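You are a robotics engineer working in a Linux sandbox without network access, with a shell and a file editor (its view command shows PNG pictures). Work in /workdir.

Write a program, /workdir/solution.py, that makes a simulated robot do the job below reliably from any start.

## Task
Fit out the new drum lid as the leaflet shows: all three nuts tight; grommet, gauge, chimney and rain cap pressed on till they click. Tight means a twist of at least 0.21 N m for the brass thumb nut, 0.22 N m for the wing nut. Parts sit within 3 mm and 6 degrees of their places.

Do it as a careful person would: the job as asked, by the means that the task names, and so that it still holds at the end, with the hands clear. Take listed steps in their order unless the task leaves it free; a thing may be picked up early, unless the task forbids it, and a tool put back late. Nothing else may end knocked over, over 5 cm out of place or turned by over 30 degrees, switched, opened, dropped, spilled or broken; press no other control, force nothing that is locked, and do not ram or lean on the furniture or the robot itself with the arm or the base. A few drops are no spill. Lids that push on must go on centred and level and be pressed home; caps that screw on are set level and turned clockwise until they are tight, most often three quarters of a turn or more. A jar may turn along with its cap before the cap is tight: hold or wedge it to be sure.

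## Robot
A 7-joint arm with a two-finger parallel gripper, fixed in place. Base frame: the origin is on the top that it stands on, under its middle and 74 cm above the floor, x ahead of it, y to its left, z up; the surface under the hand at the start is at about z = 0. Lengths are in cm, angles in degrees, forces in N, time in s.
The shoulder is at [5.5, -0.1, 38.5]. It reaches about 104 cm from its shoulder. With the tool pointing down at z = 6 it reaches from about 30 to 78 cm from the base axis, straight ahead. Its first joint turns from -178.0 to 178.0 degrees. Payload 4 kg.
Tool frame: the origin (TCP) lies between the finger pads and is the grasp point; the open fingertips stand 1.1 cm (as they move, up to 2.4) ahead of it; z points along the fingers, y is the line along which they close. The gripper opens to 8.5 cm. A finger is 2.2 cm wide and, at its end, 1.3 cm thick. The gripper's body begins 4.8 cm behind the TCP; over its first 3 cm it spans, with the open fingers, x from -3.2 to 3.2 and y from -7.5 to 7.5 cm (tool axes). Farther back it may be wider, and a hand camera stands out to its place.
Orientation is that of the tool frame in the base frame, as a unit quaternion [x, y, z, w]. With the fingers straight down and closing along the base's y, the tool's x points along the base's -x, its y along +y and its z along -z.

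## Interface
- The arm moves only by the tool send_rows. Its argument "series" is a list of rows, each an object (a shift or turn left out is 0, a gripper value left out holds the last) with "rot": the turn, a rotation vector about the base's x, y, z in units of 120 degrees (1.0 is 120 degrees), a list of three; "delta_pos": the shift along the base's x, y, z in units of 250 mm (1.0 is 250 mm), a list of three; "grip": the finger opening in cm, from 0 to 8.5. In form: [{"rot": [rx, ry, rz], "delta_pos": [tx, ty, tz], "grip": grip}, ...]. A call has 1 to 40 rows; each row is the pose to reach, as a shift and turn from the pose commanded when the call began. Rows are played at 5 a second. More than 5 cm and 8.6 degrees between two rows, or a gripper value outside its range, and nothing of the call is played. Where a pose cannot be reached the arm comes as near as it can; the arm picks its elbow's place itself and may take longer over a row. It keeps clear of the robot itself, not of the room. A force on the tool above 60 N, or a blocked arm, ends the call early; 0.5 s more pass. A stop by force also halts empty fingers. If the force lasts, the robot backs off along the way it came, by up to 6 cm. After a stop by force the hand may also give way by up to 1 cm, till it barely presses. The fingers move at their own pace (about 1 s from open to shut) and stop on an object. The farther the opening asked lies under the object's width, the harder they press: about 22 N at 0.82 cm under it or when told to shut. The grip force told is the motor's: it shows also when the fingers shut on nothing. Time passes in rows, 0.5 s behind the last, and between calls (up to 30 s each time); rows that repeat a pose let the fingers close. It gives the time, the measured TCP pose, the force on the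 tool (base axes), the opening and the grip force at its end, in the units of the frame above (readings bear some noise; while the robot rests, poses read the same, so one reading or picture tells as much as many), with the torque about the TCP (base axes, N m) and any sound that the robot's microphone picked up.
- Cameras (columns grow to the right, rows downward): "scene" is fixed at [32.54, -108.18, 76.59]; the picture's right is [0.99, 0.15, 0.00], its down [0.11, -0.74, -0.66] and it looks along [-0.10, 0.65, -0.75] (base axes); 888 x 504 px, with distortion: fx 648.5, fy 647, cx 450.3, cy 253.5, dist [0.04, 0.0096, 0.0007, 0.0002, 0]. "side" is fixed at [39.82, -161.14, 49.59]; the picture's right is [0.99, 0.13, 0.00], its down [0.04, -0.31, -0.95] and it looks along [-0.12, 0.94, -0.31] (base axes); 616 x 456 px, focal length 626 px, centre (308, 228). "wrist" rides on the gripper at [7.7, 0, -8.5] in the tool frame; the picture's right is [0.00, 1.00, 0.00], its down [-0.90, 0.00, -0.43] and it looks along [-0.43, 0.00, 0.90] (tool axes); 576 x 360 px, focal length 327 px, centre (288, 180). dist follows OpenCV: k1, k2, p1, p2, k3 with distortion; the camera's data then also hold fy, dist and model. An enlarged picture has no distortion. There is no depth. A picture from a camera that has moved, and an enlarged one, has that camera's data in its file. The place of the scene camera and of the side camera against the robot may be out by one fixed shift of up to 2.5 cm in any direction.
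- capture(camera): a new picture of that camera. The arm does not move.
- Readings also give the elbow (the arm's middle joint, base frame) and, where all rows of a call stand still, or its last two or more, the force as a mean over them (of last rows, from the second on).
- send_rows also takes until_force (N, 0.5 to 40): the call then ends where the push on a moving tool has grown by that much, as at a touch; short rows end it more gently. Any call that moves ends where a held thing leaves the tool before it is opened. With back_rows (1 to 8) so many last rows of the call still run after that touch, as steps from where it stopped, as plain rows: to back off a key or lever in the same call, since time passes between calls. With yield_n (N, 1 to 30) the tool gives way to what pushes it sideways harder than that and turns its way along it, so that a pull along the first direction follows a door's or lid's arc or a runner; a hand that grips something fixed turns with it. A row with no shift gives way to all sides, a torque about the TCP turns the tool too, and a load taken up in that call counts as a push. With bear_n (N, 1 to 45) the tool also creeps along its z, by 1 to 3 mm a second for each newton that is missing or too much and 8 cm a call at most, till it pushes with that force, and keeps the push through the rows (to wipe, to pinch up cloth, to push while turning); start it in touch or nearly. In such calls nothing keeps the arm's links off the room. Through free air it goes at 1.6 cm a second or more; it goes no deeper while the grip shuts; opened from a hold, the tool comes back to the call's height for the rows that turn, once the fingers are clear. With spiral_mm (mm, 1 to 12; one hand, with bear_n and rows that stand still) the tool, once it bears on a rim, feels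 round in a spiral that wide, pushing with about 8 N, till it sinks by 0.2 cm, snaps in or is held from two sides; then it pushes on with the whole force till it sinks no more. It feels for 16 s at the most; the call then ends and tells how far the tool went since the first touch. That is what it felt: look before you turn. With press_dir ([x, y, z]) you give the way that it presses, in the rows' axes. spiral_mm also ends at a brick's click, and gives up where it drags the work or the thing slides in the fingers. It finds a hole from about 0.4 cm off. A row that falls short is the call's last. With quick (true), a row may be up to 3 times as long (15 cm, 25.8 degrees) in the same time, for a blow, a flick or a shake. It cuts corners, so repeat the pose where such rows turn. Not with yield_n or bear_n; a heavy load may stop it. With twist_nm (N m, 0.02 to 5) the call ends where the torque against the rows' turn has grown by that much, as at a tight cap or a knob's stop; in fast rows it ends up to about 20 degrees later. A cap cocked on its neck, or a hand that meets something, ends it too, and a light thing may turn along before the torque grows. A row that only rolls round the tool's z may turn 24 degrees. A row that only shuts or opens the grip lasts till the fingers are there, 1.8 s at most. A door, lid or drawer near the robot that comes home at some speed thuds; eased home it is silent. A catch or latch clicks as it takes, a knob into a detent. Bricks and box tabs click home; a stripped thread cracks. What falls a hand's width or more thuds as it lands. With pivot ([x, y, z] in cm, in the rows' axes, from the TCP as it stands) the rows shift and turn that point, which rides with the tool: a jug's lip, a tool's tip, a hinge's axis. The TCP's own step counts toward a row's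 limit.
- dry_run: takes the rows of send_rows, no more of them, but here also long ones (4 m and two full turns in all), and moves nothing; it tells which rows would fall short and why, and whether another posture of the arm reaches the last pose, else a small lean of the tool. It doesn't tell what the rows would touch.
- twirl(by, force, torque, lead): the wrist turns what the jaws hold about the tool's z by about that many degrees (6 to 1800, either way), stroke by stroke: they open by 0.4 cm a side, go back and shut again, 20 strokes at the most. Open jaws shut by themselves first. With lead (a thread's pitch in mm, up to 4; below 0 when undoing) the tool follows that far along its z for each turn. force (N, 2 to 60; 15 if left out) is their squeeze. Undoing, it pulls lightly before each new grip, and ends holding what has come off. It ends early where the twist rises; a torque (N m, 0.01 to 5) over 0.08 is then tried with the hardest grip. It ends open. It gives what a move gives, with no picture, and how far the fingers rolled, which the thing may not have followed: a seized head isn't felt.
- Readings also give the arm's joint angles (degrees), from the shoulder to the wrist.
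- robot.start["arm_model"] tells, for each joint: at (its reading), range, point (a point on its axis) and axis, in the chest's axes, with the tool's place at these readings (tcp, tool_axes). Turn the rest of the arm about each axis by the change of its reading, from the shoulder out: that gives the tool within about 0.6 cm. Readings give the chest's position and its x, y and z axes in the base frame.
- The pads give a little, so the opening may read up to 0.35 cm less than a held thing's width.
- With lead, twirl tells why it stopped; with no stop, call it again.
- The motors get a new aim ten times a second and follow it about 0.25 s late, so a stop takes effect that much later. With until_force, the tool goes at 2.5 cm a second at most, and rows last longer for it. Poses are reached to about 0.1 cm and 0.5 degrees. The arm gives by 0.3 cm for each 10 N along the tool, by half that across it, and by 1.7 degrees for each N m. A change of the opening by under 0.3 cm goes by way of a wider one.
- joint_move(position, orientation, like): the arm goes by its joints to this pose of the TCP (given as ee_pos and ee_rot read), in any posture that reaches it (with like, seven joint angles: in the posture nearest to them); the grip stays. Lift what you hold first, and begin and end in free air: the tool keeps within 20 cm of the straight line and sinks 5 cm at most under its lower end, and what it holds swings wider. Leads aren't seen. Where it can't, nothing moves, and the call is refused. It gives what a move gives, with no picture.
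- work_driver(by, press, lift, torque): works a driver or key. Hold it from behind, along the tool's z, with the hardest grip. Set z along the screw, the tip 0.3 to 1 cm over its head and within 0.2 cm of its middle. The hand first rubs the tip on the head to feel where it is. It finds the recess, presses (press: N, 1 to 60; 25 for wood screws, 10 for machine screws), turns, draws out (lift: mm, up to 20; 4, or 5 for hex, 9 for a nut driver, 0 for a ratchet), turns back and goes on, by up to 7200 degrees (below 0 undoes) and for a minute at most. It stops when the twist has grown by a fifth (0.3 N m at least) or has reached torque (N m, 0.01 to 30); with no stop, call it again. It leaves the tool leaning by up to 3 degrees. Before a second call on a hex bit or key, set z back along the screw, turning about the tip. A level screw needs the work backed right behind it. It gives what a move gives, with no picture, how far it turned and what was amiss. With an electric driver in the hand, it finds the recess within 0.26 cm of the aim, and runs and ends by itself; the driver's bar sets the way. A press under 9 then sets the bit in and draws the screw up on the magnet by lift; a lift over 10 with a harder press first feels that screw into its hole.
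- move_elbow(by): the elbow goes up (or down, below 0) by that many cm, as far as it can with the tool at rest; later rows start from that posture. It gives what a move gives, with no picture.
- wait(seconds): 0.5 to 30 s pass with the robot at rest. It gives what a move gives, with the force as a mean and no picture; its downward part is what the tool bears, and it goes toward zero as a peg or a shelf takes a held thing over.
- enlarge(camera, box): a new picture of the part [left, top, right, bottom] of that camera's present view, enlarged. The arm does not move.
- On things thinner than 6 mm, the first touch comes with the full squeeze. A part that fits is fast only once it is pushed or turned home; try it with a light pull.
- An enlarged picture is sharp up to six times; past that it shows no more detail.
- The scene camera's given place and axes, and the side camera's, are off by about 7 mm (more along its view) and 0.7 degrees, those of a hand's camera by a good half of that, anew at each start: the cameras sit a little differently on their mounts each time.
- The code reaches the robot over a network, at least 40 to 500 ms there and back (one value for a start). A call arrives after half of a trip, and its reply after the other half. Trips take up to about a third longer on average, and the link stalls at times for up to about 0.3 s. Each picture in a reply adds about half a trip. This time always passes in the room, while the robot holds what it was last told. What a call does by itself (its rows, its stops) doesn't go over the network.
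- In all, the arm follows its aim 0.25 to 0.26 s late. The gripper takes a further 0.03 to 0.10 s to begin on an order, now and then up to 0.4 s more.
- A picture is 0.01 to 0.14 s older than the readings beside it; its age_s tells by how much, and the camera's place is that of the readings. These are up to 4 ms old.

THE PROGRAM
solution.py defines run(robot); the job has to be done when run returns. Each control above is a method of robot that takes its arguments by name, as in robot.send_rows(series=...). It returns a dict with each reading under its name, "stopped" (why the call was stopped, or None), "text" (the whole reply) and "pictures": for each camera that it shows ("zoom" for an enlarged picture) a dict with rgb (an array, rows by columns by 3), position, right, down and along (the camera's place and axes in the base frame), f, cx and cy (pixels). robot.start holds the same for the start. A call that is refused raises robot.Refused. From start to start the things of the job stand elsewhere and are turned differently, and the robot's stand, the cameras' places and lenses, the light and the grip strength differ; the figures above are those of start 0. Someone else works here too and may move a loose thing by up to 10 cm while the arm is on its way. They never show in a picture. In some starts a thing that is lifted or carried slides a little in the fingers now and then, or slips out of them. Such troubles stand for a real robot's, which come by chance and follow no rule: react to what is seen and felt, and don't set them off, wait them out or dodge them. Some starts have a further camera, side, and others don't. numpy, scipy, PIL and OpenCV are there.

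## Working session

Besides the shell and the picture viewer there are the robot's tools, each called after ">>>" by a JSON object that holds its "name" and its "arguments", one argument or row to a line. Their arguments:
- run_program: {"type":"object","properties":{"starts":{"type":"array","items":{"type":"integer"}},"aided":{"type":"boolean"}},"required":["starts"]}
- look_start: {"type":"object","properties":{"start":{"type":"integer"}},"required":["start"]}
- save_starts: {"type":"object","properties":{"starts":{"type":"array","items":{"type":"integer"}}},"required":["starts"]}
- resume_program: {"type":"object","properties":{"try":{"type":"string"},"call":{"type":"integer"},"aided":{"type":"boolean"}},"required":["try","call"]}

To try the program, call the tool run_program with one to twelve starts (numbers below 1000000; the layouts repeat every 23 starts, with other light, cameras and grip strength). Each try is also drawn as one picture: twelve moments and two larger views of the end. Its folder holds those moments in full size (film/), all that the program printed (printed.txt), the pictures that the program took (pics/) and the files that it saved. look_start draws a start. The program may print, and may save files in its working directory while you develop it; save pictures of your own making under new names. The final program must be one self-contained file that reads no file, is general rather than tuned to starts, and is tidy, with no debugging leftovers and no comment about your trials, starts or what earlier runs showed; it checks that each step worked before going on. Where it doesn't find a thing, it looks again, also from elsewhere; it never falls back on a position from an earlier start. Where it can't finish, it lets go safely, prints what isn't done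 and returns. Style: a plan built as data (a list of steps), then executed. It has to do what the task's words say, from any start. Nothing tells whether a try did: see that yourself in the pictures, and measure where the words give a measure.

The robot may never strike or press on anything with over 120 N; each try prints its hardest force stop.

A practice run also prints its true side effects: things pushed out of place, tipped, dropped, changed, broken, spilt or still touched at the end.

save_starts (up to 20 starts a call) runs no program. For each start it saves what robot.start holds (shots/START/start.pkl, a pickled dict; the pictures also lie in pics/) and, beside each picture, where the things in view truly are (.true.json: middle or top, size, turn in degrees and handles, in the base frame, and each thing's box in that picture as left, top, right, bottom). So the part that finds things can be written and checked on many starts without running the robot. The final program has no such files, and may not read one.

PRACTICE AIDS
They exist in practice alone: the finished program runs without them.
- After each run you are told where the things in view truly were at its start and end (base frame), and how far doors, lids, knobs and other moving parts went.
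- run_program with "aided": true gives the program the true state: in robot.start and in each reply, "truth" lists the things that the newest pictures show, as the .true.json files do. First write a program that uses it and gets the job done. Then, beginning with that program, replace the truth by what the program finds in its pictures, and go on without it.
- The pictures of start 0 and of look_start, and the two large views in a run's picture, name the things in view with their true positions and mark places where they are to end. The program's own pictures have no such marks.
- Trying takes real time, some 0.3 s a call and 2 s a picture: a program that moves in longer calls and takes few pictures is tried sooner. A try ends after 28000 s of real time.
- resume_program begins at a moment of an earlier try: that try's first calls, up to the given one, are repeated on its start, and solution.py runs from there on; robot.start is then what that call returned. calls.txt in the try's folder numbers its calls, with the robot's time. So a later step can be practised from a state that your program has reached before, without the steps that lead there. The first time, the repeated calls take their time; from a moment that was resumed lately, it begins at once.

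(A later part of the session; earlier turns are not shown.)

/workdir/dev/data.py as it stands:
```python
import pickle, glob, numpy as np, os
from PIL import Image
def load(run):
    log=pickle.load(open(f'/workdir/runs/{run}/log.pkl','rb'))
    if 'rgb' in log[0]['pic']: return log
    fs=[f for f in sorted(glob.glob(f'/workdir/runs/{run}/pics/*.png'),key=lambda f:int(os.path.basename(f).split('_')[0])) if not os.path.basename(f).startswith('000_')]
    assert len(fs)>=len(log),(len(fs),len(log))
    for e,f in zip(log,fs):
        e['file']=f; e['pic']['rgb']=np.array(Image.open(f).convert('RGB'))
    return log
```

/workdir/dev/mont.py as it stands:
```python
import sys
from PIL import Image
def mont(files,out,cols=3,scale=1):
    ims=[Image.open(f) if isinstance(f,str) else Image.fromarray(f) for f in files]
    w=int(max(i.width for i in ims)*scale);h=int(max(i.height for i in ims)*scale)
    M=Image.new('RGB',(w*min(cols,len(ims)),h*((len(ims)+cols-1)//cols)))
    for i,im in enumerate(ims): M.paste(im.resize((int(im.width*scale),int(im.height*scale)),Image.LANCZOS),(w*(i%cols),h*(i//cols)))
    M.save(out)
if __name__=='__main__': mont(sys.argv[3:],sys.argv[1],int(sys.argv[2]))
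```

>>> {"name": "run_program", "arguments": {
  "starts": [0,1,2,3,4,5,6,7,8,9,11],
  "aided": true
}}

```text
start 0: the program ran to its end; ended at 1135 s after 635 calls; force stops 0; side effects: none; picture: runs/019_start0/film.png
truly, at the start (base frame, cm): new drum lid middle [13.8, -31.8, 5.0], turned -46.0 degrees; steel spacer middle [28.3, -53.7, 2.2], turned -45.0 degrees; steel spacer middle [31.8, -57.3, 2.2], turned -45.0 degrees; wooden handle bar middle [28.6, -63.3, 2.8], turned -45.0 degrees; damper disc middle [36.1, -49.5, 2.9], turned -45.0 degrees; copper washer middle [42.4, -55.9, 2.2], turned -45.0 degrees; brass thumb nut middle [36.4, -61.9, 1.8], turned -45.0 degrees; brass thumb nut middle [41.0, -66.5, 1.8], turned -45.0 degrees; wing nut middle [37.5, -72.1, 2.1], turned -45.0 degrees; chimney pipe middle [41.4, -42.8, 4.5], turned -45.0 degrees; red rain cap middle [47.4, -48.8, 3.0], turned -45.0 degrees; blue grommet middle [48.1, -60.8, 2.4], turned -45.0 degrees; pit gauge middle [53.7, -55.2, 4.5], turned -45.0 degrees; hardware board middle [39.2, -56.9, 2.8], turned -45.0 degrees; leaflet middle [44.4, -21.4, 13.3], turned -41.0 degrees
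truly, at the end (base frame, cm): new drum lid middle [13.8, -31.6, 5.0], turned -46.0 degrees; steel spacer middle [9.8, -27.4, 5.7], turned -54.0 degrees; steel spacer middle [17.9, -35.7, 5.7], turned -46.0 degrees; wooden handle bar middle [13.9, -31.6, 7.7], turned -46.0 degrees; damper disc middle [7.8, -37.4, 5.2], turned -47.0 degrees; copper washer middle [7.8, -37.4, 5.0], turned -54.0 degrees; brass thumb nut middle [9.8, -27.5, 9.2], turned -57.0 degrees; brass thumb nut middle [17.8, -35.8, 9.2], turned -110.0 degrees; wing nut middle [7.8, -37.4, 6.3], turned -27.0 degrees; chimney pipe middle [41.4, -42.8, 4.5], turned -45.0 degrees; red rain cap middle [47.4, -48.8, 3.0], turned -45.0 degrees; blue grommet middle [48.1, -60.8, 2.4], turned -45.0 degrees; pit gauge middle [53.7, -55.2, 4.5], turned -45.0 degrees; leaflet middle [44.4, -21.4, 13.3], turned -41.0 degrees; hardware board middle [39.2, -56.9, 2.8], turned -45.0 degrees
truly, parts that move: brown takeout box right front ear turns from 90 (shut) to 0 (open) degrees: -0 at the start, -0 to -0 on the way, -0 at the end; brown takeout box left front ear turns from 90 (shut) to 0 (open) degrees: -0 at the start, -0 to -0 on the way, -0 at the end; brown takeout box left inner wall turns from 90 (shut) to 0 (open) degrees: 0 at the start, 0 to 0 on the way, 0 at the end; brown takeout box front wall turns from 90 (shut) to 0 (open) degrees: 0 at the start, 0 to 0 on the way, 0 at the end; brown takeout box right inner wall turns from 90 (shut) to 0 (open) degrees: 0 at the start, 0 to 0 on the way, 0 at the end; brown takeout box right outer wall turns from 90 (shut) to 0 (open) degrees: 0 at the start, 0 to 0 on the way, 0 at the end
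first spacer: the part is no longer where it was; trying again
Stopped: a part lies where the hand cannot take it. Not done: wing nut, grommet, gauge, chimney, rain cap.
end t 1134.8 calls 635 cpu 204

start 1: the program ran to its end; ended at 1146 s after 566 calls; force stops 0; side effects: none; picture: runs/019_start1/film.png
truly, at the start (base frame, cm): new drum lid middle [13.9, -33.3, 5.0], turned -46.0 degrees; steel spacer middle [28.3, -53.7, 2.2], turned -45.0 degrees; steel spacer middle [31.8, -57.3, 2.2], turned -45.0 degrees; wooden handle bar middle [28.6, -63.3, 2.8], turned -45.0 degrees; damper disc middle [36.1, -49.5, 2.9], turned -45.0 degrees; copper washer middle [42.4, -55.9, 2.2], turned -45.0 degrees; brass thumb nut middle [36.4, -61.9, 1.8], turned -45.0 degrees; brass thumb nut middle [41.0, -66.5, 1.8], turned -45.0 degrees; wing nut middle [37.5, -72.1, 2.1], turned -45.0 degrees; chimney pipe middle [41.4, -42.8, 4.5], turned -45.0 degrees; red rain cap middle [47.4, -48.8, 3.0], turned -45.0 degrees; blue grommet middle [48.1, -60.8, 2.4], turned -45.0 degrees; pit gauge middle [53.7, -55.2, 4.5], turned -45.0 degrees
truly, at the end (base frame, cm): new drum lid middle [13.8, -33.3, 5.0], turned -46.0 degrees; steel spacer middle [9.8, -29.1, 5.7], turned -46.0 degrees; steel spacer middle [17.8, -37.5, 5.7], turned -46.0 degrees; wooden handle bar middle [13.9, -33.3, 7.7], turned -47.0 degrees; damper disc middle [7.8, -39.1, 5.2], turned -46.0 degrees; copper washer middle [7.8, -39.0, 5.0], turned -55.0 degrees; brass thumb nut middle [9.8, -29.1, 9.2], turned -70.0 degrees; brass thumb nut middle [17.8, -37.5, 9.2], turned -34.0 degrees; wing nut middle [7.8, -39.0, 6.3], turned -46.0 degrees; chimney pipe middle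 [41.4, -42.8, 4.5], turned -45.0 degrees; red rain cap middle [47.4, -48.8, 3.0], turned -45.0 degrees; blue grommet middle [48.1, -60.8, 2.4], turned -45.0 degrees; pit gauge middle [53.7, -55.2, 4.5], turned -45.0 degrees; leaflet middle [45.7, -24.7, 13.3], turned -46.0 degrees; hardware board middle [39.2, -56.9, 2.8], turned -45.0 degrees
Stopped: a part lies where the hand cannot take it. Not done: wing nut, grommet, gauge, chimney, rain cap.
end t 1146.3 calls 566 cpu 299

start 2: the program ran to its end; ended at 1083 s after 603 calls; force stops 0; side effects: none; picture: runs/019_start2/film.png
truly, at the start (base frame, cm): new drum lid middle [14.6, -34.7, 5.0], turned -45.0 degrees; steel spacer middle [28.3, -53.7, 2.2], turned -45.0 degrees; steel spacer middle [31.8, -57.3, 2.2], turned -45.0 degrees; wooden handle bar middle [28.6, -63.3, 2.8], turned -45.0 degrees; damper disc middle [36.1, -49.5, 2.9], turned -45.0 degrees; copper washer middle [42.4, -55.9, 2.2], turned -45.0 degrees; brass thumb nut middle [36.4, -61.9, 1.8], turned -45.0 degrees; brass thumb nut middle [41.0, -66.5, 1.8], turned -45.0 degrees; wing nut middle [37.5, -72.1, 2.1], turned -45.0 degrees; chimney pipe middle [41.4, -42.8, 4.5], turned -45.0 degrees; red rain cap middle [47.4, -48.8, 3.0], turned -45.0 degrees; blue grommet middle [48.1, -60.8, 2.4], turned -45.0 degrees; pit gauge middle [53.7, -55.2, 4.5], turned -45.0 degrees; leaflet middle [37.5, -16.4, 13.3], turned -44.0 degrees
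truly, at the end (base frame, cm): new drum lid middle [14.5, -34.7, 5.0], turned -45.0 degrees; steel spacer middle [10.4, -30.6, 5.7], turned -54.0 degrees; steel spacer middle [18.6, -38.9, 5.7], turned -45.0 degrees; wooden handle bar middle [14.6, -34.8, 7.7], turned -46.0 degrees; damper disc middle [8.7, -40.7, 5.2], turned -46.0 degrees; copper washer middle [8.6, -40.6, 5.0], turned -46.0 degrees; brass thumb nut middle [10.5, -30.6, 9.2], turned -65.0 degrees; brass thumb nut middle [18.6, -38.9, 9.2], turned -61.0 degrees; wing nut middle [8.6, -40.6, 6.3], turned -44.0 degrees; chimney pipe middle [41.4, -42.8, 4.5], turned -45.0 degrees; red rain cap middle [47.4, -48.8, 3.0], turned -45.0 degrees; blue grommet middle [48.1, -60.8, 2.4], turned -45.0 degrees; pit gauge middle [53.7, -55.2, 4.5], turned -45.0 degrees; leaflet middle [37.5, -16.4, 13.3], turned -44.0 degrees; hardware board middle [39.2, -56.9, 2.8], turned -45.0 degrees
truly, parts that move: brown takeout box right front ear turns from 90 (shut) to 0 (open) degrees: -0 at the start, -0 to -0 on the way, -0 at the end; brown takeout box front wall turns from 90 (shut) to 0 (open) degrees: 0 at the start, 0 to 0 on the way, 0 at the end; brown takeout box left front ear turns from 90 (shut) to 0 (open) degrees: -0 at the start, -0 to -0 on the way, -0 at the end
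second thumb nut: the part is no longer where it was; trying again
Stopped: a part lies where the hand cannot take it. Not done: wing nut, grommet, gauge, chimney, rain cap.
end t 1083.0 calls 603 cpu 181

start 3: the program ran to its end; ended at 1375 s after 746 calls; force stops 0; side effects: none; picture: runs/019_start3/film.png
truly, at the start (base frame, cm): new drum lid middle [14.3, -31.7, 5.0], turned -44.0 degrees; steel spacer middle [28.3, -53.7, 2.2], turned -45.0 degrees; steel spacer middle [31.8, -57.3, 2.2], turned -45.0 degrees; wooden handle bar middle [28.6, -63.3, 2.8], turned -45.0 degrees; damper disc middle [36.1, -49.5, 2.9], turned -45.0 degrees; copper washer middle [42.4, -55.9, 2.2], turned -45.0 degrees; brass thumb nut middle [36.4, -61.9, 1.8], turned -45.0 degrees; brass thumb nut middle [41.0, -66.5, 1.8], turned -45.0 degrees; wing nut middle [37.5, -72.1, 2.1], turned -45.0 degrees; chimney pipe middle [41.4, -42.8, 4.5], turned -45.0 degrees; red rain cap middle [47.4, -48.8, 3.0], turned -45.0 degrees; blue grommet middle [48.1, -60.8, 2.4], turned -45.0 degrees; pit gauge middle [53.7, -55.2, 4.5], turned -45.0 degrees; leaflet middle [44.0, -20.1, 13.3], turned -42.0 degrees; hardware board middle [39.2, -56.9, 2.8], turned -45.0 degrees
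truly, at the end (base frame, cm): new drum lid middle [14.3, -31.6, 5.0], turned -44.0 degrees; steel spacer middle [10.2, -27.6, 5.7], turned -52.0 degrees; steel spacer middle [18.6, -35.7, 5.7], turned -36.0 degrees; wooden handle bar middle [14.4, -31.6, 7.7], turned -44.0 degrees; damper disc middle [8.6, -37.7, 5.2], turned -44.0 degrees; copper washer middle [8.6, -37.6, 5.0], turned -37.0 degrees; brass thumb nut middle [10.1, -27.6, 9.2], turned -41.0 degrees; brass thumb nut middle [18.5, -35.6, 9.2], turned -106.0 degrees; wing nut middle [8.6, -37.6, 6.3], turned -38.0 degrees; chimney pipe middle [15.4, -22.1, 8.0], turned -43.0 degrees; red rain cap middle [15.4, -22.1, 12.4], turned -46.0 degrees; blue grommet middle [23.9, -30.3, 4.7], turned -50.0 degrees; pit gauge middle [23.9, -30.3, 4.6], turned -44.0 degrees; leaflet middle [44.0, -20.1, 13.3], turned -42.0 degrees
truly, parts that move: brown takeout box right front ear turns from 90 (shut) to 0 (open) degrees: -0 at the start, -0 to -0 on the way, -0 at the end; brown takeout box front wall turns from 90 (shut) to 0 (open) degrees: 0 at the start, 0 to 0 on the way, 0 at the end; brown takeout box right outer wall turns from 90 (shut) to 0 (open) degrees: 0 at the start, 0 to 0 on the way, 0 at the end; brown takeout box right inner wall turns from 90 (shut) to 0 (open) degrees: 0 at the start, 0 to 0 on the way, 0 at the end
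end t 1375.2 calls 746 cpu 237

start 4: the program ran to its end; ended at 1011 s after 477 calls; force stops 0; side effects: none; picture: runs/019_start4/film.png
truly, at the start (base frame, cm): new drum lid middle [14.8, -33.7, 5.0], turned -40.0 degrees; steel spacer middle [28.3, -53.7, 2.2], turned -45.0 degrees; steel spacer middle [31.8, -57.3, 2.2], turned -45.0 degrees; wooden handle bar middle [28.6, -63.3, 2.8], turned -45.0 degrees; damper disc middle [36.1, -49.5, 2.9], turned -45.0 degrees; copper washer middle [42.4, -55.9, 2.2], turned -45.0 degrees; brass thumb nut middle [36.4, -61.9, 1.8], turned -45.0 degrees; brass thumb nut middle [41.0, -66.5, 1.8], turned -45.0 degrees; wing nut middle [37.5, -72.1, 2.1], turned -45.0 degrees; chimney pipe middle [41.4, -42.8, 4.5], turned -45.0 degrees; red rain cap middle [47.4, -48.8, 3.0], turned -45.0 degrees; blue grommet middle [48.1, -60.8, 2.4], turned -45.0 degrees; pit gauge middle [53.7, -55.2, 4.5], turned -45.0 degrees; leaflet middle [46.3, -23.4, 13.3], turned -44.0 degrees
truly, at the end (base frame, cm): new drum lid middle [14.7, -33.7, 5.0], turned -39.0 degrees; steel spacer middle [10.2, -30.0, 5.7], turned -30.0 degrees; steel spacer middle [19.2, -37.4, 5.7], turned -39.0 degrees; wooden handle bar middle [14.8, -33.8, 7.7], turned -39.0 degrees; damper disc middle [9.5, -40.2, 5.2], turned -39.0 degrees; copper washer middle [9.5, -40.2, 5.0], turned -39.0 degrees; brass thumb nut middle [10.3, -30.0, 9.2], turned -58.0 degrees; brass thumb nut middle [19.2, -37.3, 9.2], turned -105.0 degrees; wing nut middle [29.3, -62.9, 2.1], turned -45.0 degrees; chimney pipe middle [41.4, -42.8, 4.5], turned -45.0 degrees; red rain cap middle [47.4, -48.8, 3.0], turned -45.0 degrees; blue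 grommet middle [48.1, -60.8, 2.4], turned -45.0 degrees; pit gauge middle [53.7, -55.2, 4.5], turned -45.0 degrees; hardware board middle [39.2, -56.9, 2.8], turned -45.0 degrees; leaflet middle [46.3, -23.4, 13.3], turned -44.0 degrees
second thumb nut: the part is no longer where it was; trying again
wing nut: the part slipped out of the fingers; trying again
Stopped: a part lies where the hand cannot take it. Not done: wing nut, grommet, gauge, chimney, rain cap.
end t 1011.0 calls 477 cpu 302

start 5: the program ran to its end; ended at 1351 s after 732 calls; force stops 0; side effects: none; picture: runs/019_start5/film.png
truly, at the start (base frame, cm): new drum lid middle [14.9, -32.6, 5.0], turned -49.0 degrees; steel spacer middle [28.3, -53.7, 2.2], turned -45.0 degrees; steel spacer middle [31.8, -57.3, 2.2], turned -45.0 degrees; wooden handle bar middle [28.6, -63.3, 2.8], turned -45.0 degrees; damper disc middle [36.1, -49.5, 2.9], turned -45.0 degrees; copper washer middle [42.4, -55.9, 2.2], turned -45.0 degrees; brass thumb nut middle [36.4, -61.9, 1.8], turned -45.0 degrees; brass thumb nut middle [41.0, -66.5, 1.8], turned -45.0 degrees; wing nut middle [37.5, -72.1, 2.1], turned -45.0 degrees; chimney pipe middle [41.4, -42.8, 4.5], turned -45.0 degrees; red rain cap middle [47.4, -48.8, 3.0], turned -45.0 degrees; blue grommet middle [48.1, -60.8, 2.4], turned -45.0 degrees; pit gauge middle [53.7, -55.2, 4.5], turned -45.0 degrees; hardware board middle [39.2, -56.9, 2.8], turned -45.0 degrees; leaflet middle [44.1, -19.8, 13.3], turned -48.0 degrees
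truly, at the end (base frame, cm): new drum lid middle [14.9, -32.5, 5.0], turned -49.0 degrees; steel spacer middle [11.2, -28.1, 5.7], turned -51.0 degrees; steel spacer middle [18.6, -37.0, 5.7], turned -50.0 degrees; wooden handle bar middle [15.0, -32.5, 7.7], turned -50.0 degrees; damper disc middle [8.5, -38.0, 5.2], turned -50.0 degrees; copper washer middle [8.6, -38.0, 5.0], turned -50.0 degrees; brass thumb nut middle [11.1, -28.1, 9.2], turned -54.0 degrees; brass thumb nut middle [18.7, -36.9, 9.2], turned -76.0 degrees; wing nut middle [8.6, -37.9, 6.3], turned -26.0 degrees; chimney pipe middle [16.9, -23.2, 8.0], turned -48.0 degrees; red rain cap middle [16.9, -23.2, 12.4], turned -47.0 degrees; blue grommet middle [24.6, -32.1, 4.7], turned -79.0 degrees; pit gauge middle [24.6, -32.1, 4.6], turned -50.0 degrees; leaflet middle [44.1, -19.8, 13.3], turned -48.0 degrees
first thumb nut: the part slipped out of the fingers; trying again
first thumb nut: the part is no longer where it was; trying again
end t 1351.3 calls 732 cpu 270

start 6: the program ran to its end; ended at 1357 s after 719 calls; force stops 0; side effects: none; picture: runs/019_start6/film.png
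truly, at the start (base frame, cm): new drum lid middle [14.5, -33.4, 5.0], turned -46.0 degrees; steel spacer middle [28.3, -53.7, 2.2], turned -45.0 degrees; steel spacer middle [31.8, -57.3, 2.2], turned -45.0 degrees; wooden handle bar middle [28.6, -63.3, 2.8], turned -45.0 degrees; damper disc middle [36.1, -49.5, 2.9], turned -45.0 degrees; copper washer middle [42.4, -55.9, 2.2], turned -45.0 degrees; brass thumb nut middle [36.4, -61.9, 1.8], turned -45.0 degrees; brass thumb nut middle [41.0, -66.5, 1.8], turned -45.0 degrees; wing nut middle [37.5, -72.1, 2.1], turned -45.0 degrees; chimney pipe middle [41.4, -42.8, 4.5], turned -45.0 degrees; red rain cap middle [47.4, -48.8, 3.0], turned -45.0 degrees; blue grommet middle [48.1, -60.8, 2.4], turned -45.0 degrees; pit gauge middle [53.7, -55.2, 4.5], turned -45.0 degrees; leaflet middle [44.0, -21.0, 13.3], turned -46.0 degrees; hardware board middle [39.2, -56.9, 2.8], turned -45.0 degrees
truly, at the end (base frame, cm): new drum lid middle [14.4, -33.4, 5.0], turned -47.0 degrees; steel spacer middle [10.4, -29.2, 5.7], turned -55.0 degrees; steel spacer middle [18.4, -37.7, 5.7], turned -47.0 degrees; wooden handle bar middle [14.4, -33.4, 7.7], turned -46.0 degrees; damper disc middle [8.3, -39.1, 5.2], turned -48.0 degrees; copper washer middle [8.3, -39.1, 5.0], turned -54.0 degrees; brass thumb nut middle [10.4, -29.2, 9.2], turned -57.0 degrees; brass thumb nut middle [18.4, -37.6, 9.2], turned -28.0 degrees; wing nut middle [8.3, -39.1, 6.3], turned -42.0 degrees; chimney pipe middle [15.9, -23.9, 8.0], turned -46.0 degrees; red rain cap middle [15.9, -23.9, 12.4], turned -44.0 degrees; blue grommet middle [24.0, -32.5, 4.7], turned -17.0 degrees; pit gauge middle [24.0, -32.5, 4.6], turned -47.0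 degrees; leaflet middle [44.0, -21.0, 13.3], turned -46.0 degrees
end t 1356.5 calls 719 cpu 202

start 7: the program ran to its end; ended at 160 s after 49 calls; force stops 0; side effects: none; picture: runs/019_start7/film.png
truly, at the start (base frame, cm): new drum lid middle [15.5, -33.7, 5.0], turned -51.0 degrees; steel spacer middle [28.3, -53.7, 2.2], turned -45.0 degrees; steel spacer middle [31.8, -57.3, 2.2], turned -45.0 degrees; wooden handle bar middle [28.6, -63.3, 2.8], turned -45.0 degrees; damper disc middle [36.1, -49.5, 2.9], turned -45.0 degrees; copper washer middle [42.4, -55.9, 2.2], turned -45.0 degrees; brass thumb nut middle [36.4, -61.9, 1.8], turned -45.0 degrees; brass thumb nut middle [41.0, -66.5, 1.8], turned -45.0 degrees; wing nut middle [37.5, -72.1, 2.1], turned -45.0 degrees; chimney pipe middle [41.4, -42.8, 4.5], turned -45.0 degrees; red rain cap middle [47.4, -48.8, 3.0], turned -45.0 degrees; blue grommet middle [48.1, -60.8, 2.4], turned -45.0 degrees; pit gauge middle [53.7, -55.2, 4.5], turned -45.0 degrees
truly, at the end (base frame, cm): new drum lid middle [15.5, -33.7, 5.0], turned -51.0 degrees; steel spacer middle [27.1, -47.7, 0.8], turned 134.0 degrees; steel spacer middle [31.8, -57.3, 2.2], turned -45.0 degrees; wooden handle bar middle [28.6, -63.3, 2.8], turned -45.0 degrees; damper disc middle [36.1, -49.5, 2.9], turned -45.0 degrees; copper washer middle [42.4, -55.9, 2.2], turned -45.0 degrees; brass thumb nut middle [36.4, -61.9, 1.8], turned -45.0 degrees; brass thumb nut middle [41.0, -66.5, 1.8], turned -45.0 degrees; wing nut middle [37.5, -72.1, 2.1], turned -45.0 degrees; chimney pipe middle [41.4, -42.8, 4.5], turned -45.0 degrees; red rain cap middle [47.4, -48.8, 3.0], turned -45.0 degrees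; blue grommet middle [48.1, -60.8, 2.4], turned -45.0 degrees; pit gauge middle [53.7, -55.2, 4.5], turned -45.0 degrees; leaflet middle [44.7, -20.1, 13.3], turned -45.0 degrees; hardware board middle [39.2, -56.9, 2.8], turned -45.0 degrees
first spacer: the part slipped out of the fingers; trying again
Stopped: a part lies where the hand cannot take it. Not done: first spacer, second spacer, handle bar, first thumb nut, second thumb nut, damper disc, washer, wing nut, grommet, gauge, chimney, rain cap.
end t 160.2 calls 49 cpu 77

start 8: the program ran to its end; ended at 1561 s after 690 calls; force stops 0; side effects: none; picture: runs/019_start8/film.png
truly, at the start (base frame, cm): new drum lid middle [15.1, -33.2, 5.0], turned -44.0 degrees; steel spacer middle [28.3, -53.7, 2.2], turned -45.0 degrees; steel spacer middle [31.8, -57.3, 2.2], turned -45.0 degrees; wooden handle bar middle [28.6, -63.3, 2.8], turned -45.0 degrees; damper disc middle [36.1, -49.5, 2.9], turned -45.0 degrees; copper washer middle [42.4, -55.9, 2.2], turned -45.0 degrees; brass thumb nut middle [36.4, -61.9, 1.8], turned -45.0 degrees; brass thumb nut middle [41.0, -66.5, 1.8], turned -45.0 degrees; wing nut middle [37.5, -72.1, 2.1], turned -45.0 degrees; chimney pipe middle [41.4, -42.8, 4.5], turned -45.0 degrees; red rain cap middle [47.4, -48.8, 3.0], turned -45.0 degrees; blue grommet middle [48.1, -60.8, 2.4], turned -45.0 degrees; pit gauge middle [53.7, -55.2, 4.5], turned -45.0 degrees; leaflet middle [47.6, -23.0, 13.3], turned -43.0 degrees
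truly, at the end (base frame, cm): new drum lid middle [15.1, -33.2, 5.0], turned -44.0 degrees; steel spacer middle [10.9, -29.1, 5.7], turned -46.0 degrees; steel spacer middle [19.3, -37.3, 5.7], turned -44.0 degrees; wooden handle bar middle [15.1, -33.1, 7.7], turned -44.0 degrees; damper disc middle [9.3, -39.2, 5.2], turned -44.0 degrees; copper washer middle [9.3, -39.1, 5.0], turned -55.0 degrees; brass thumb nut middle [10.9, -29.1, 9.2], turned -56.0 degrees; brass thumb nut middle [19.3, -37.2, 9.2], turned -19.0 degrees; wing nut middle [9.3, -39.1, 6.3], turned -43.0 degrees; chimney pipe middle [16.2, -23.7, 8.0], turned -44.0 degrees; red rain cap middle [16.2, -23.7, 12.4], turned -42.0 degrees; blue grommet middle [24.7, -31.9, 4.7], turned -68.0 degrees; pit gauge middle [24.7, -31.9, 4.6], turned -45.0 degrees; leaflet middle [47.6, -23.0, 13.3], turned -43.0 degrees
grommet: the part slipped out of the fingers; trying again
end t 1560.7 calls 690 cpu 241

start 9: the program ran to its end; ended at 1138 s after 632 calls; force stops 0; side effects: none; picture: runs/019_start9/film.png
truly, at the start (base frame, cm): new drum lid middle [13.4, -31.6, 5.0], turned -44.0 degrees; steel spacer middle [28.3, -53.7, 2.2], turned -45.0 degrees; steel spacer middle [31.8, -57.3, 2.2], turned -45.0 degrees; wooden handle bar middle [28.6, -63.3, 2.8], turned -45.0 degrees; damper disc middle [36.1, -49.5, 2.9], turned -45.0 degrees; copper washer middle [42.4, -55.9, 2.2], turned -45.0 degrees; brass thumb nut middle [36.4, -61.9, 1.8], turned -45.0 degrees; brass thumb nut middle [41.0, -66.5, 1.8], turned -45.0 degrees; wing nut middle [37.5, -72.1, 2.1], turned -45.0 degrees; chimney pipe middle [41.4, -42.8, 4.5], turned -45.0 degrees; red rain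 cap middle [47.4, -48.8, 3.0], turned -45.0 degrees; blue grommet middle [48.1, -60.8, 2.4], turned -45.0 degrees; pit gauge middle [53.7, -55.2, 4.5], turned -45.0 degrees
truly, at the end (base frame, cm): new drum lid middle [13.4, -31.5, 5.0], turned -44.0 degrees; steel spacer middle [9.3, -27.4, 5.7], turned -44.0 degrees; steel spacer middle [17.5, -35.5, 5.7], turned -44.0 degrees; wooden handle bar middle [13.3, -31.5, 7.7], turned -44.0 degrees; damper disc middle [7.5, -37.4, 5.2], turned -45.0 degrees; copper washer middle [7.6, -37.4, 5.0], turned -57.0 degrees; brass thumb nut middle [9.2, -27.4, 9.2], turned -53.0 degrees; brass thumb nut middle [17.5, -35.5, 9.2], turned -9.0 degrees; wing nut middle [7.6, -37.4, 6.3], turned -42.0 degrees; chimney pipe middle [41.4, -42.8, 4.5], turned -45.0 degrees; red rain cap middle [47.4, -48.8, 3.0], turned -45.0 degrees; blue grommet middle [48.1, -60.8, 2.4], turned -45.0 degrees; pit gauge middle [53.7, -55.2, 4.5], turned -45.0 degrees
Stopped: a part lies where the hand cannot take it. Not done: wing nut, grommet, gauge, chimney, rain cap.
end t 1137.6 calls 632 cpu 145

start 11: the program ran to its end; ended at 1557 s after 684 calls; force stops 0; side effects: none; picture: runs/019_start11/film.png
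truly, at the start (base frame, cm): new drum lid middle [14.7, -32.4, 5.0], turned -47.0 degrees; steel spacer middle [28.3, -53.7, 2.2], turned -45.0 degrees; steel spacer middle [31.8, -57.3, 2.2], turned -45.0 degrees; wooden handle bar middle [28.6, -63.3, 2.8], turned -45.0 degrees; damper disc middle [36.1, -49.5, 2.9], turned -45.0 degrees; copper washer middle [42.4, -55.9, 2.2], turned -45.0 degrees; brass thumb nut middle [36.4, -61.9, 1.8], turned -45.0 degrees; brass thumb nut middle [41.0, -66.5, 1.8], turned -45.0 degrees; wing nut middle [37.5, -72.1, 2.1], turned -45.0 degrees; chimney pipe middle [41.4, -42.8, 4.5], turned -45.0 degrees; red rain cap middle [47.4, -48.8, 3.0], turned -45.0 degrees; blue grommet middle [48.1, -60.8, 2.4], turned -45.0 degrees; pit gauge middle [53.7, -55.2, 4.5], turned -45.0 degrees; leaflet middle [45.5, -22.1, 13.3], turned -48.0 degrees; hardware board middle [39.2, -56.9, 2.8], turned -45.0 degrees
truly, at the end (base frame, cm): new drum lid middle [14.5, -32.5, 5.0], turned -47.0 degrees; steel spacer middle [10.5, -28.2, 5.7], turned -17.0 degrees; steel spacer middle [18.5, -36.8, 5.7], turned -40.0 degrees; wooden handle bar middle [14.5, -32.6, 7.7], turned -46.0 degrees; damper disc middle [8.5, -38.2, 5.2], turned -47.0 degrees; copper washer middle [8.5, -38.2, 5.0], turned -47.0 degrees; brass thumb nut middle [10.5, -28.3, 9.2], turned -50.0 degrees; brass thumb nut middle [18.5, -36.7, 9.2], turned -11.0 degrees; wing nut middle [8.5, -38.2, 6.3], turned -45.0 degrees; chimney pipe middle [16.1, -23.1, 8.0], turned -46.0 degrees; red rain cap middle [16.1, -23.1, 12.4], turned -47.0 degrees; blue grommet middle [24.2, -31.7, 4.7], turned -17.0 degrees; pit gauge middle [24.2, -31.7, 4.6], turned -48.0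 degrees; leaflet middle [45.5, -22.1, 13.3], turned -48.0 degrees
truly, parts that move: brown takeout box front wall turns from 90 (shut) to 0 (open) degrees: 0 at the start, 0 to 0 on the way, 0 at the end
first spacer: the part is no longer where it was; trying again
end t 1556.8 calls 684 cpu 225
```

```bash
cd /workdir/runs; for s in 0 1 2 9; do echo "--- $s"; awk '/===== wing nut/{f=1} f' 019_start$s/trace.txt | grep -v '^    ' | cut -c1-220 | tail -9; done
```

```text
--- 0
pin_down wing 0.71 [  9.7 -35.2   3.6] t150; 0.64 [  9.5 -35.8   3.8] t178; 0.62 [  9.  -35.3   3.6] t146; | true-est [-1.93 -2.19  2.7 ] tilt 0 yaw -27.0 [2.3s]
polish wing q 0.50 [  9.5  -35.77   4.83] tilt 177.9 yaw 105.0 | true-est [-1.7  -1.67  2.57] tilt 0 yaw -27.0 [0.1s]
scan 420 postures [3.2s]
pin_down wing 0.51 [  9.5 -35.7   3.8] t172; 0.50 [  9.5 -35.7   3.7] t178; 0.48 [  9.5 -35.7   3.7] t173; | true-est [-1.68 -1.74  2.55] tilt 0 yaw -27.0 [1.5s]
polish wing q 0.48 [  9.49 -35.77   4.83] tilt 178.4 yaw -155.9 | true-est [-1.69 -1.66  2.57] tilt 0 yaw -27.0 [0.1s]
best none [0.2s]
best none [0.2s]
PRINT Stopped: a part lies where the hand cannot take it. Not done: wing nut, grommet, gauge, chimney, rain cap.
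PRINT end t 1134.8 calls 635 cpu 204
--- 1
polish wing q 0.41 [  9.28 -40.7    4.82] tilt 174.7 yaw 17.4 | true-est [-1.54  1.62  2.58] tilt 0 yaw -46.0 [0.2s]
polish wing q 0.20 [  9.46 -40.91   4.39] tilt 0.0 yaw -2.7 | true-est [-1.66  1.91  0.81] tilt 0 yaw -46.0 [0.3s]
scan 420 postures [3.1s]
pin_down wing 0.40 [  9.2 -40.7   3.7] t178; 0.26 [  9.3 -40.7   4.7] t12; 0.24 [  9.4 -40.8   5.2] t40; | true-est [-1.45  1.71  2.56] tilt 0 yaw -46.0 [1.9s]
polish wing q 0.48 [  9.29 -40.74   4.83] tilt 173.8 yaw -32.8 | true-est [-1.46  1.63  2.56] tilt 0 yaw -46.0 [0.2s]
best none [0.2s]
best none [0.2s]
PRINT Stopped: a part lies where the hand cannot take it. Not done: wing nut, grommet, gauge, chimney, rain cap.
PRINT end t 1146.3 calls 566 cpu 299
--- 2
pin_down wing 0.75 [ 10.3 -39.4   3.6] t166; 0.71 [  7.1 -42.2   3.7] t171; 0.67 [  7.1 -42.3   3.7] t173; | true-est [-1.69 -1.21  2.69] tilt 0 yaw -44.0 [2.9s]
polish wing q 0.00 [ 10.3  -39.12   4.68] tilt 166.0 yaw -81.5 | true-est [-1.69 -1.21  2.69] tilt 0 yaw -44.0 [0.1s]
scan 420 postures [3.9s]
pin_down wing 0.00 [ 10.  -39.    3.9] t160; 0.00 [ 10.2 -38.8   3.9] t160; 0.00 [ 10.2 -38.8   3.8] t160; | true-est [-1.4  -1.64  2.42] tilt 0 yaw -44.0 [1.8s]
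polish wing q 0.55 [ 10.29 -39.03   4.68] tilt 170.2 yaw -58.3 | true-est [-1.52 -1.51  2.7 ] tilt 0 yaw -44.0 [0.2s]
best none [0.3s]
best none [0.3s]
PRINT Stopped: a part lies where the hand cannot take it. Not done: wing nut, grommet, gauge, chimney, rain cap.
PRINT end t 1083.0 calls 603 cpu 181
--- 9
draw_up True torque 0.32 [0.0s]
polish wing q 0.44 [  7.66 -37.29   5.06] tilt 0.0 yaw -68.0 | true-est [-0.06 -0.11  0.14] tilt 0 yaw -42.0 [0.5s]
scan 420 postures [3.5s]
pin_down wing 0.50 [  7.2 -36.8   5.5] t141; 0.47 [  7.7 -37.2   6. ] t18; 0.31 [  9.2 -39.    4.5] t19; | true-est [ 0.39 -0.57  0.76] tilt 0 yaw -42.0 [1.9s]
polish wing q 0.49 [  7.69 -37.33   6.38] tilt 140.9 yaw 128.7 | true-est [ 0.39 -0.57  0.77] tilt 0 yaw -42.0 [0.2s]
best none [0.2s]
best none [0.2s]
PRINT Stopped: a part lies where the hand cannot take it. Not done: wing nut, grommet, gauge, chimney, rain cap.
PRINT end t 1137.6 calls 632 cpu 145
```

```bash
cd /workdir/runs; for s in 4 7; do echo "--- $s"; grep -v '^    ' 019_start$s/trace.txt | cut -c1-240 | tail -16; done; for s in 0 1 2 3 4 5 6 8 9 11; do echo "$s: $(grep -E '^draw_up' 019_start$s/trace.txt | cut -c8-26 | tr '\n' ';') $(grep -oE ' (snap|pop|crack|click|thud)[a-z, ]*' 019_start$s/trace.txt | tr '\n' ';')"; done
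```

```text
--- 4
scan 420 postures [37.6s]
pin_down wing 0.41 [ 12.9 -41.8   3.6] t160; 0.27 [ 13.1 -42.4   4. ] t153; 0.23 [ 13.5 -42.1   3.9] t136; | true-est [ 16.44 -21.1   -1.5 ] tilt 0 yaw -45.0 [3.3s]
polish wing q 0.00 [ 12.54 -41.59   4.63] tilt 159.8 yaw 14.5 | true-est [ 16.44 -21.1   -1.5 ] tilt 0 yaw -45.0 [0.1s]
scan 420 postures [4.4s]
pin_down wing 0.29 [ 10.8 -40.7   4.1] t116; 0.23 [ 11.2 -41.7   4.2] t26; 0.21 [ 11.3 -41.7   4.4] t25; | true-est [ 18.52 -22.23  -1.98] tilt 0 yaw -45.0 [2.4s]
polish wing q 0.36 [ 11.13 -41.37   4.27] tilt 122.1 yaw 111.8 | true-est [ 18.52 -22.4   -1.59] tilt 0 yaw -45.0 [0.2s]
scan 420 postures [53.3s]
pin_down wing 0.53 [ 11.5 -41.9   4.1] t173; 0.44 [ 11.5 -41.9   5.3] t9; 0.41 [ 11.7 -42.    5.7] t15; | true-est [ 17.78 -21.04  -2.01] tilt 0 yaw -45.0 [3.0s]
polish wing q 0.47 [ 11.23 -41.6    4.81] tilt 172.2 yaw -86.2 | true-est [ 17.98 -21.19  -1.62] tilt 0 yaw -45.0 [0.2s]
scan 420 postures [3.1s]
pin_down wing 0.40 [ 11.2 -41.4   3.7] t168; 0.30 [ 11.2 -40.7   3.7] t133; 0.00 [ 10.9 -41.5   3.9] t160; | true-est [ 18.1  -21.45  -1.59] tilt 0 yaw -45.0 [1.4s]
polish wing q 0.50 [ 11.26 -41.63   4.79] tilt 174.7 yaw -145.0 | true-est [ 18.08 -21.36  -1.59] tilt 0 yaw -45.0 [0.1s]
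best none [0.2s]
best none [0.2s]
PRINT Stopped: a part lies where the hand cannot take it. Not done: wing nut, grommet, gauge, chimney, rain cap.
PRINT end t 1011.0 calls 477 cpu 302
--- 7
pin_down spacer 0.32 [ 25.2 -33.5   3.3] t10; 0.28 [ 25.6 -34.    4.1] t19; 0.21 [ 25.8 -34.2   3.2] t40; | true-est [  1.9  -14.16  -2.51] tilt 90 yaw 134.0 [1.5s]
polish spacer q 0.20 [ 26.37 -33.54   2.16] tilt 27.2 yaw -102.8 | true-est [  1.26 -14.28  -2.42] tilt 90 yaw 134.0 [0.2s]
polish spacer q 0.22 [ 25.05 -34.02   2.25] tilt 12.2 yaw -138.8 | true-est [  2.06 -13.93  -2.63] tilt 90 yaw 134.0 [0.2s]
scan 61 postures [0.7s]
pin_down spacer 0.23 [ 24.9 -34.    3.4] t23; 0.00 [ 25.1 -33.7   2.7] t20; 0.00 [ 25.4 -33.4   3. ] t20; | true-est [  2.15 -13.69  -2.56] tilt 90 yaw 134.0 [1.2s]
polish spacer q 0.18 [ 25.27 -34.16   2.23] tilt 23.8 yaw 151.0 | true-est [  1.83 -14.02  -2.53] tilt 90 yaw 134.0 [0.2s]
scan 61 postures [7.3s]
pin_down spacer 0.86 [ 15.4 -18.6   1.2] t65; 0.85 [ 16.3 -18.6   1.1] t65; 0.84 [ 18.5 -19.4   1.9] t67; | true-est [ 11.67 -29.07  -0.36] tilt 90 yaw 134.0 [2.0s]
polish spacer q 0.00 [ 15.4  -19.71   0.65] tilt 65.0 yaw 91.1 | true-est [ 11.67 -29.07  -0.36] tilt 90 yaw 134.0 [0.0s]
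scan 61 postures [0.6s]
pin_down spacer 0.56 [ 16.8 -19.8   2.7] t83; 0.55 [ 15.8 -18.9   2. ] t56; 0.22 [ 14.6 -22.2   5.2] t92; | true-est [ 10.31 -27.87  -1.9 ] tilt 90 yaw 134.0 [1.3s]
polish spacer q 0.56 [ 16.48 -20.24   1.65] tilt 54.3 yaw 94.6 | true-est [ 10.54 -28.43  -1.56] tilt 90 yaw 134.0 [0.1s]
best none [1.3s]
best none [1.0s]
PRINT Stopped: a part lies where the hand cannot take it. Not done: first spacer, second spacer, handle bar, first thumb nut, second thumb nut, damper disc, washer, wing nut, grommet, gauge, chimney, rain cap.
PRINT end t 160.2 calls 49 cpu 77
0:  True torque 0.39 [; True torque 0.31 [; True torque 0.32 [; 
1:  True torque 0.35 [; True torque 0.37 [; True torque 0.34 [; 
2:  True torque 0.37 [; True torque 0.31 [; True torque 0.38 [; 
3:  True torque 0.45 [; True torque 0.34 [; True torque 0.34 [;  snap row ; snap ; snap row ; snap row ;
4:  True torque 0.38 [; True torque 0.40 [; 
5:  True torque 0.38 [; True torque 0.34 [; True torque 0.30 [;  snap row ; snap ; snap row ; snap row ;
6:  True torque 0.39 [; True torque 0.33 [; True torque 0.32 [;  snap row ; snap ; snap row ; snap row ;
8:  True torque 0.33 [; True torque 0.41 [; True torque 0.36 [;  snap row ; snap ; snap row ; snap row ;
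9:  True torque 0.33 [; True torque 0.35 [; True torque 0.32 [; 
11:  True torque 0.44 [; True torque 0.31 [; True torque 0.37 [;  snap row ; snap ; snap row ; snap row ;
```

```bash
cd /workdir/runs; for s in 0 1 2 9 3 5 6 8 11; do echo "--- $s"; awk '/===== wing nut/{f=1} /===== grommet/{f=0} f' 019_start$s/trace.txt | awk '/^draw_up/{g=1} g' | grep -E -v '^    [0-9]+ send' | cut -c1-200 | head -9; done; cat ../dev/lib.py ../dev/t10.py
```

```text
--- 0
draw_up True torque 0.32 [0.0s]
    624 picture 88 zoom
    626 picture 89 zoom
polish wing q 0.45 [  7.9  -37.37   5.14] tilt 0.0 yaw -55.8 | true-est [-0.1  -0.03  0.06] tilt 0 yaw -27.0 [0.6s]
scan 420 postures [4.1s]
pin_down wing 0.34 [  9.5 -35.4   4.3] t69; 0.17 [  5.9 -38.7   4.3] t22; 0.17 [  9.2 -39.    4.2] t30; | true-est [-1.72 -2.    2.05] tilt 0 yaw -27.0 [2.5s]
polish wing q 0.34 [  9.94 -34.53   3.79] tilt 61.2 yaw -7.8 | true-est [-1.81 -1.96  1.98] tilt 0 yaw -27.0 [0.2s]
    628 picture 90 wrist
    630 picture 91 wrist
--- 1
draw_up True torque 0.34 [0.0s]
    527 picture 69 zoom
    529 picture 70 zoom
polish wing q 0.43 [  7.77 -38.96   5.12] tilt 0.0 yaw -71.7 | true-est [ 0.03 -0.04  0.08] tilt 0 yaw -46.0 [0.6s]
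scan 420 postures [4.1s]
pin_down wing 0.42 [  7.8 -38.9   6.1] t19; 0.40 [  9.5 -37.4   3.8] t174; 0.35 [  7.6 -39.1   6.2] t20; | true-est [ 0.02 -0.09  0.19] tilt 0 yaw -46.0 [2.8s]
polish wing q 0.42 [  8.04 -38.69   5.08] tilt 17.6 yaw -34.2 | true-est [ 0.01 -0.09  0.17] tilt 0 yaw -46.0 [0.2s]
    531 picture 71 wrist
    533 picture 72 wrist
--- 2
draw_up True torque 0.38 [0.0s]
    592 picture 78 zoom
    594 picture 79 zoom
polish wing q 0.40 [  8.63 -40.65   5.11] tilt 0.0 yaw -63.9 | true-est [-0.03  0.05  0.09] tilt 0 yaw -44.0 [0.7s]
scan 420 postures [5.1s]
pin_down wing 0.46 [ 10.3 -39.1   3.7] t179; 0.45 [  8.6 -40.6   6.2] t0; 0.37 [  8.6 -40.6   6.2] t17; | true-est [-1.71 -1.49  2.57] tilt 0 yaw -44.0 [3.9s]
polish wing q 0.41 [ 10.29 -39.17   4.81] tilt 175.7 yaw 119.7 | true-est [-1.77 -1.46  2.59] tilt 0 yaw -44.0 [0.3s]
    596 picture 80 wrist
    598 picture 81 wrist
--- 9
draw_up True torque 0.32 [0.0s]
    629 picture 79 zoom
    631 picture 80 zoom
polish wing q 0.44 [  7.66 -37.29   5.06] tilt 0.0 yaw -68.0 | true-est [-0.06 -0.11  0.14] tilt 0 yaw -42.0 [0.5s]
scan 420 postures [3.5s]
pin_down wing 0.50 [  7.2 -36.8   5.5] t141; 0.47 [  7.7 -37.2   6. ] t18; 0.31 [  9.2 -39.    4.5] t19; | true-est [ 0.39 -0.57  0.76] tilt 0 yaw -42.0 [1.9s]
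polish wing q 0.49 [  7.69 -37.33   6.38] tilt 140.9 yaw 128.7 | true-est [ 0.39 -0.57  0.77] tilt 0 yaw -42.0 [0.2s]
best none [0.2s]
best none [0.2s]
--- 3
draw_up True torque 0.34 [0.0s]
    560 picture 73 zoom
    562 picture 74 zoom
polish wing q 0.44 [  8.6  -37.67   5.11] tilt 0.0 yaw -57.1 | true-est [0.   0.07 0.09] tilt 0 yaw -38.0 [0.5s]
scan 420 postures [4.0s]
pin_down wing 0.74 [  8.6 -37.7   6.2] t0; 0.45 [  8.6 -37.6   6. ] t16; 0.42 [  8.2 -37.4   5.1] t159; | true-est [0.02 0.06 0.1 ] tilt 0 yaw -38.0 [3.7s]
polish wing q 0.74 [  8.58 -37.66   5.1 ] tilt 0.0 yaw 141.6 | true-est [0.02 0.06 0.1 ] tilt 0 yaw -38.0 [0.7s]
--- 5
draw_up True torque 0.30 [0.0s]
    608 picture 88 zoom
    610 picture 89 zoom
polish wing q 0.43 [  8.6  -37.86   5.12] tilt 0.0 yaw -47.0 | true-est [ 0.   -0.04  0.08] tilt 0 yaw -26.0 [0.4s]
scan 420 postures [3.9s]
pin_down wing 0.66 [  8.6 -37.9   6.3] t0; 0.23 [ 11.  -37.6   4.7] t106; 0.21 [ 10.1 -39.7   4.7] t38; | true-est [ 0.02 -0.02  0.03] tilt 0 yaw -26.0 [3.0s]
polish wing q 0.66 [  8.58 -37.88   5.17] tilt 0.0 yaw 154.0 | true-est [ 0.02 -0.02  0.03] tilt 0 yaw -26.0 [0.5s]
--- 6
draw_up True torque 0.32 [0.0s]
    592 picture 73 zoom
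    594 picture 74 zoom
polish wing q 0.47 [  8.27 -39.07   5.08] tilt 0.0 yaw -61.3 | true-est [ 0.03 -0.03  0.12] tilt 0 yaw -42.0 [0.6s]
scan 420 postures [5.3s]
pin_down wing 0.25 [  6.3 -40.6   4.1] t25; 0.17 [ 10.  -40.8   4. ] t43; 0.17 [  6.5 -40.2   4.1] t0; | true-est [2.03 1.52 2.2 ] tilt 0 yaw -42.0 [3.0s]
polish wing q 0.19 [  6.03 -40.61   2.91] tilt 23.8 yaw -0.0 | true-est [1.85 1.67 2.39] tilt 0 yaw -42.0 [0.2s]
--- 8
draw_up True torque 0.36 [0.0s]
    543 picture 71 zoom
    545 picture 72 zoom
polish wing q 0.45 [  9.33 -39.14   5.12] tilt 0.0 yaw -62.8 | true-est [-0.03  0.04  0.08] tilt 0 yaw -43.0 [0.4s]
scan 420 postures [4.3s]
pin_down wing 0.39 [  9.3 -39.    6. ] t19; 0.38 [  8.9 -38.7   6. ] t134; 0.29 [ 11.  -40.9   4.7] t13; | true-est [-0.04 -0.07  0.26] tilt 0 yaw -43.0 [2.8s]
polish wing q 0.42 [  9.56 -38.83   5.1 ] tilt 16.9 yaw -32.5 | true-est [-0.05 -0.03  0.14] tilt 0 yaw -43.0 [0.2s]
--- 11
draw_up True torque 0.37 [0.0s]
    565 picture 76 zoom
    567 picture 77 zoom
polish wing q 0.51 [  8.34 -38.18   5.13] tilt 0.0 yaw -67.3 | true-est [ 0.16 -0.02  0.07] tilt 0 yaw -45.0 [0.4s]
scan 420 postures [3.9s]
pin_down wing 0.46 [  8.4 -38.1   6.1] t18; 0.33 [  9.8 -40.    4.4] t18; 0.00 [  7.  -39.7   3.2] t160; | true-est [ 0.12 -0.08  0.24] tilt 0 yaw -45.0 [2.4s]
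polish wing q 0.46 [  8.62 -37.94   5.01] tilt 17.0 yaw -34.4 | true-est [ 0.15 -0.09  0.24] tilt 0 yaw -45.0 [0.3s]
import sys, time, pickle
for f in ('p1_geometry','p2_shapes','p3_vision','p4_arm','p5_job','p6_plan'): exec(compile(open(f'/workdir/dev/{f}.py').read(),f,'exec'))
from data import load
from mont import mont
np.set_printoptions(suppress=True,precision=2,linewidth=170)
def mkview(e,cam): return View(e['pic'],cam,(Pose(e['p'],Rotation.from_quat(e['q']).as_matrix()),e['grip']) if e.get('cam','wrist')=='wrist' else None)
def draw(v,bodies,others=(),k=2,crop=None):
    im=cv2.resize(v.image,None,fx=k,fy=k,interpolation=cv2.INTER_CUBIC).clip(0,255).astype(np.uint8)
    for b in bodies:
        P,_=b.outline(v.pose.place,others); P=P[v.shows(P)]
        for u in (v.project(P)+.5)*k-.5: cv2.circle(im,tuple(int(x) for x in np.round(u*16)),14,(0,255,0),-1,cv2.LINE_AA,4)
    if crop is not None:
        c=(v.project(bodies[0].middle)*k).astype(int); h=int(crop/v.pixel_size(bodies[0].middle)*k)
        im=cv2.resize(cv2.getRectSubPix(im,(2*h,2*h),tuple(map(float,c))),(400,400),interpolation=cv2.INTER_AREA)
    return im
def tru(e,name): return [t for t in e['truth'] or [] if name in t['name']]
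SH=dict(spacer=SPACER,handle=BAR,thumb=THUMB_NUT,disc=DISC,washer=WASHER,wing=WING_NUT,grommet=GROMMET,gauge=GAUGE,chimney=CHIMNEY,cap=RAIN_CAP)
def calibrated(s):
    M=pickle.load(open('/tmp/M.pkl','rb')); cam=Camera(); cam.mount=M[s][0].copy(); L=load(f'010_start{s}'); lid=Body(LID,Pose(*M[s][1:]))
    v=mkview([e for e in L if e['tag']=='lid'][0],cam); P=lid.pose(ring(11.5,4.5)[:,:3]); c=np.median(sample(v.image,v.project(P)[None])[0],axis=0); cam.cast=(c/c.mean()).astype(np.float32)
    return L,cam,lid
def state(run):
    S=pickle.load(open(f'/workdir/runs/{run}/state.pkl','rb')); cam=Camera(); cam.mount,cam.cast=S['mount'],S['cast']
    return load(run),cam,Body(LID,Pose(*S['lid'])),Body(BOARD,Pose(*S['board']))
def tbody(t,shape):
    b=Body(shape,Pose(axes=spin(t['yaw']))); b.pose=b.pose.shifted(np.array(t['centre'])-b.middle); return b
from lib import *
import sys
L=load(sys.argv[1]); lo,hi=int(sys.argv[2]),int(sys.argv[3])
for e in L:
    if lo<=e['n']<=hi:
        print(e['n'],e['tag'][:7],np.array(e['p']),'; '.join(f"{t['name'].split()[-1]} {np.array(t['centre'])} t{t.get('tilt')}" for t in e['truth'] or [] if any(w in t['name'] for w in sys.argv[4:]) and np.hypot(*(np.array(t['centre'][:2])-[15,-30]))<15))
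```

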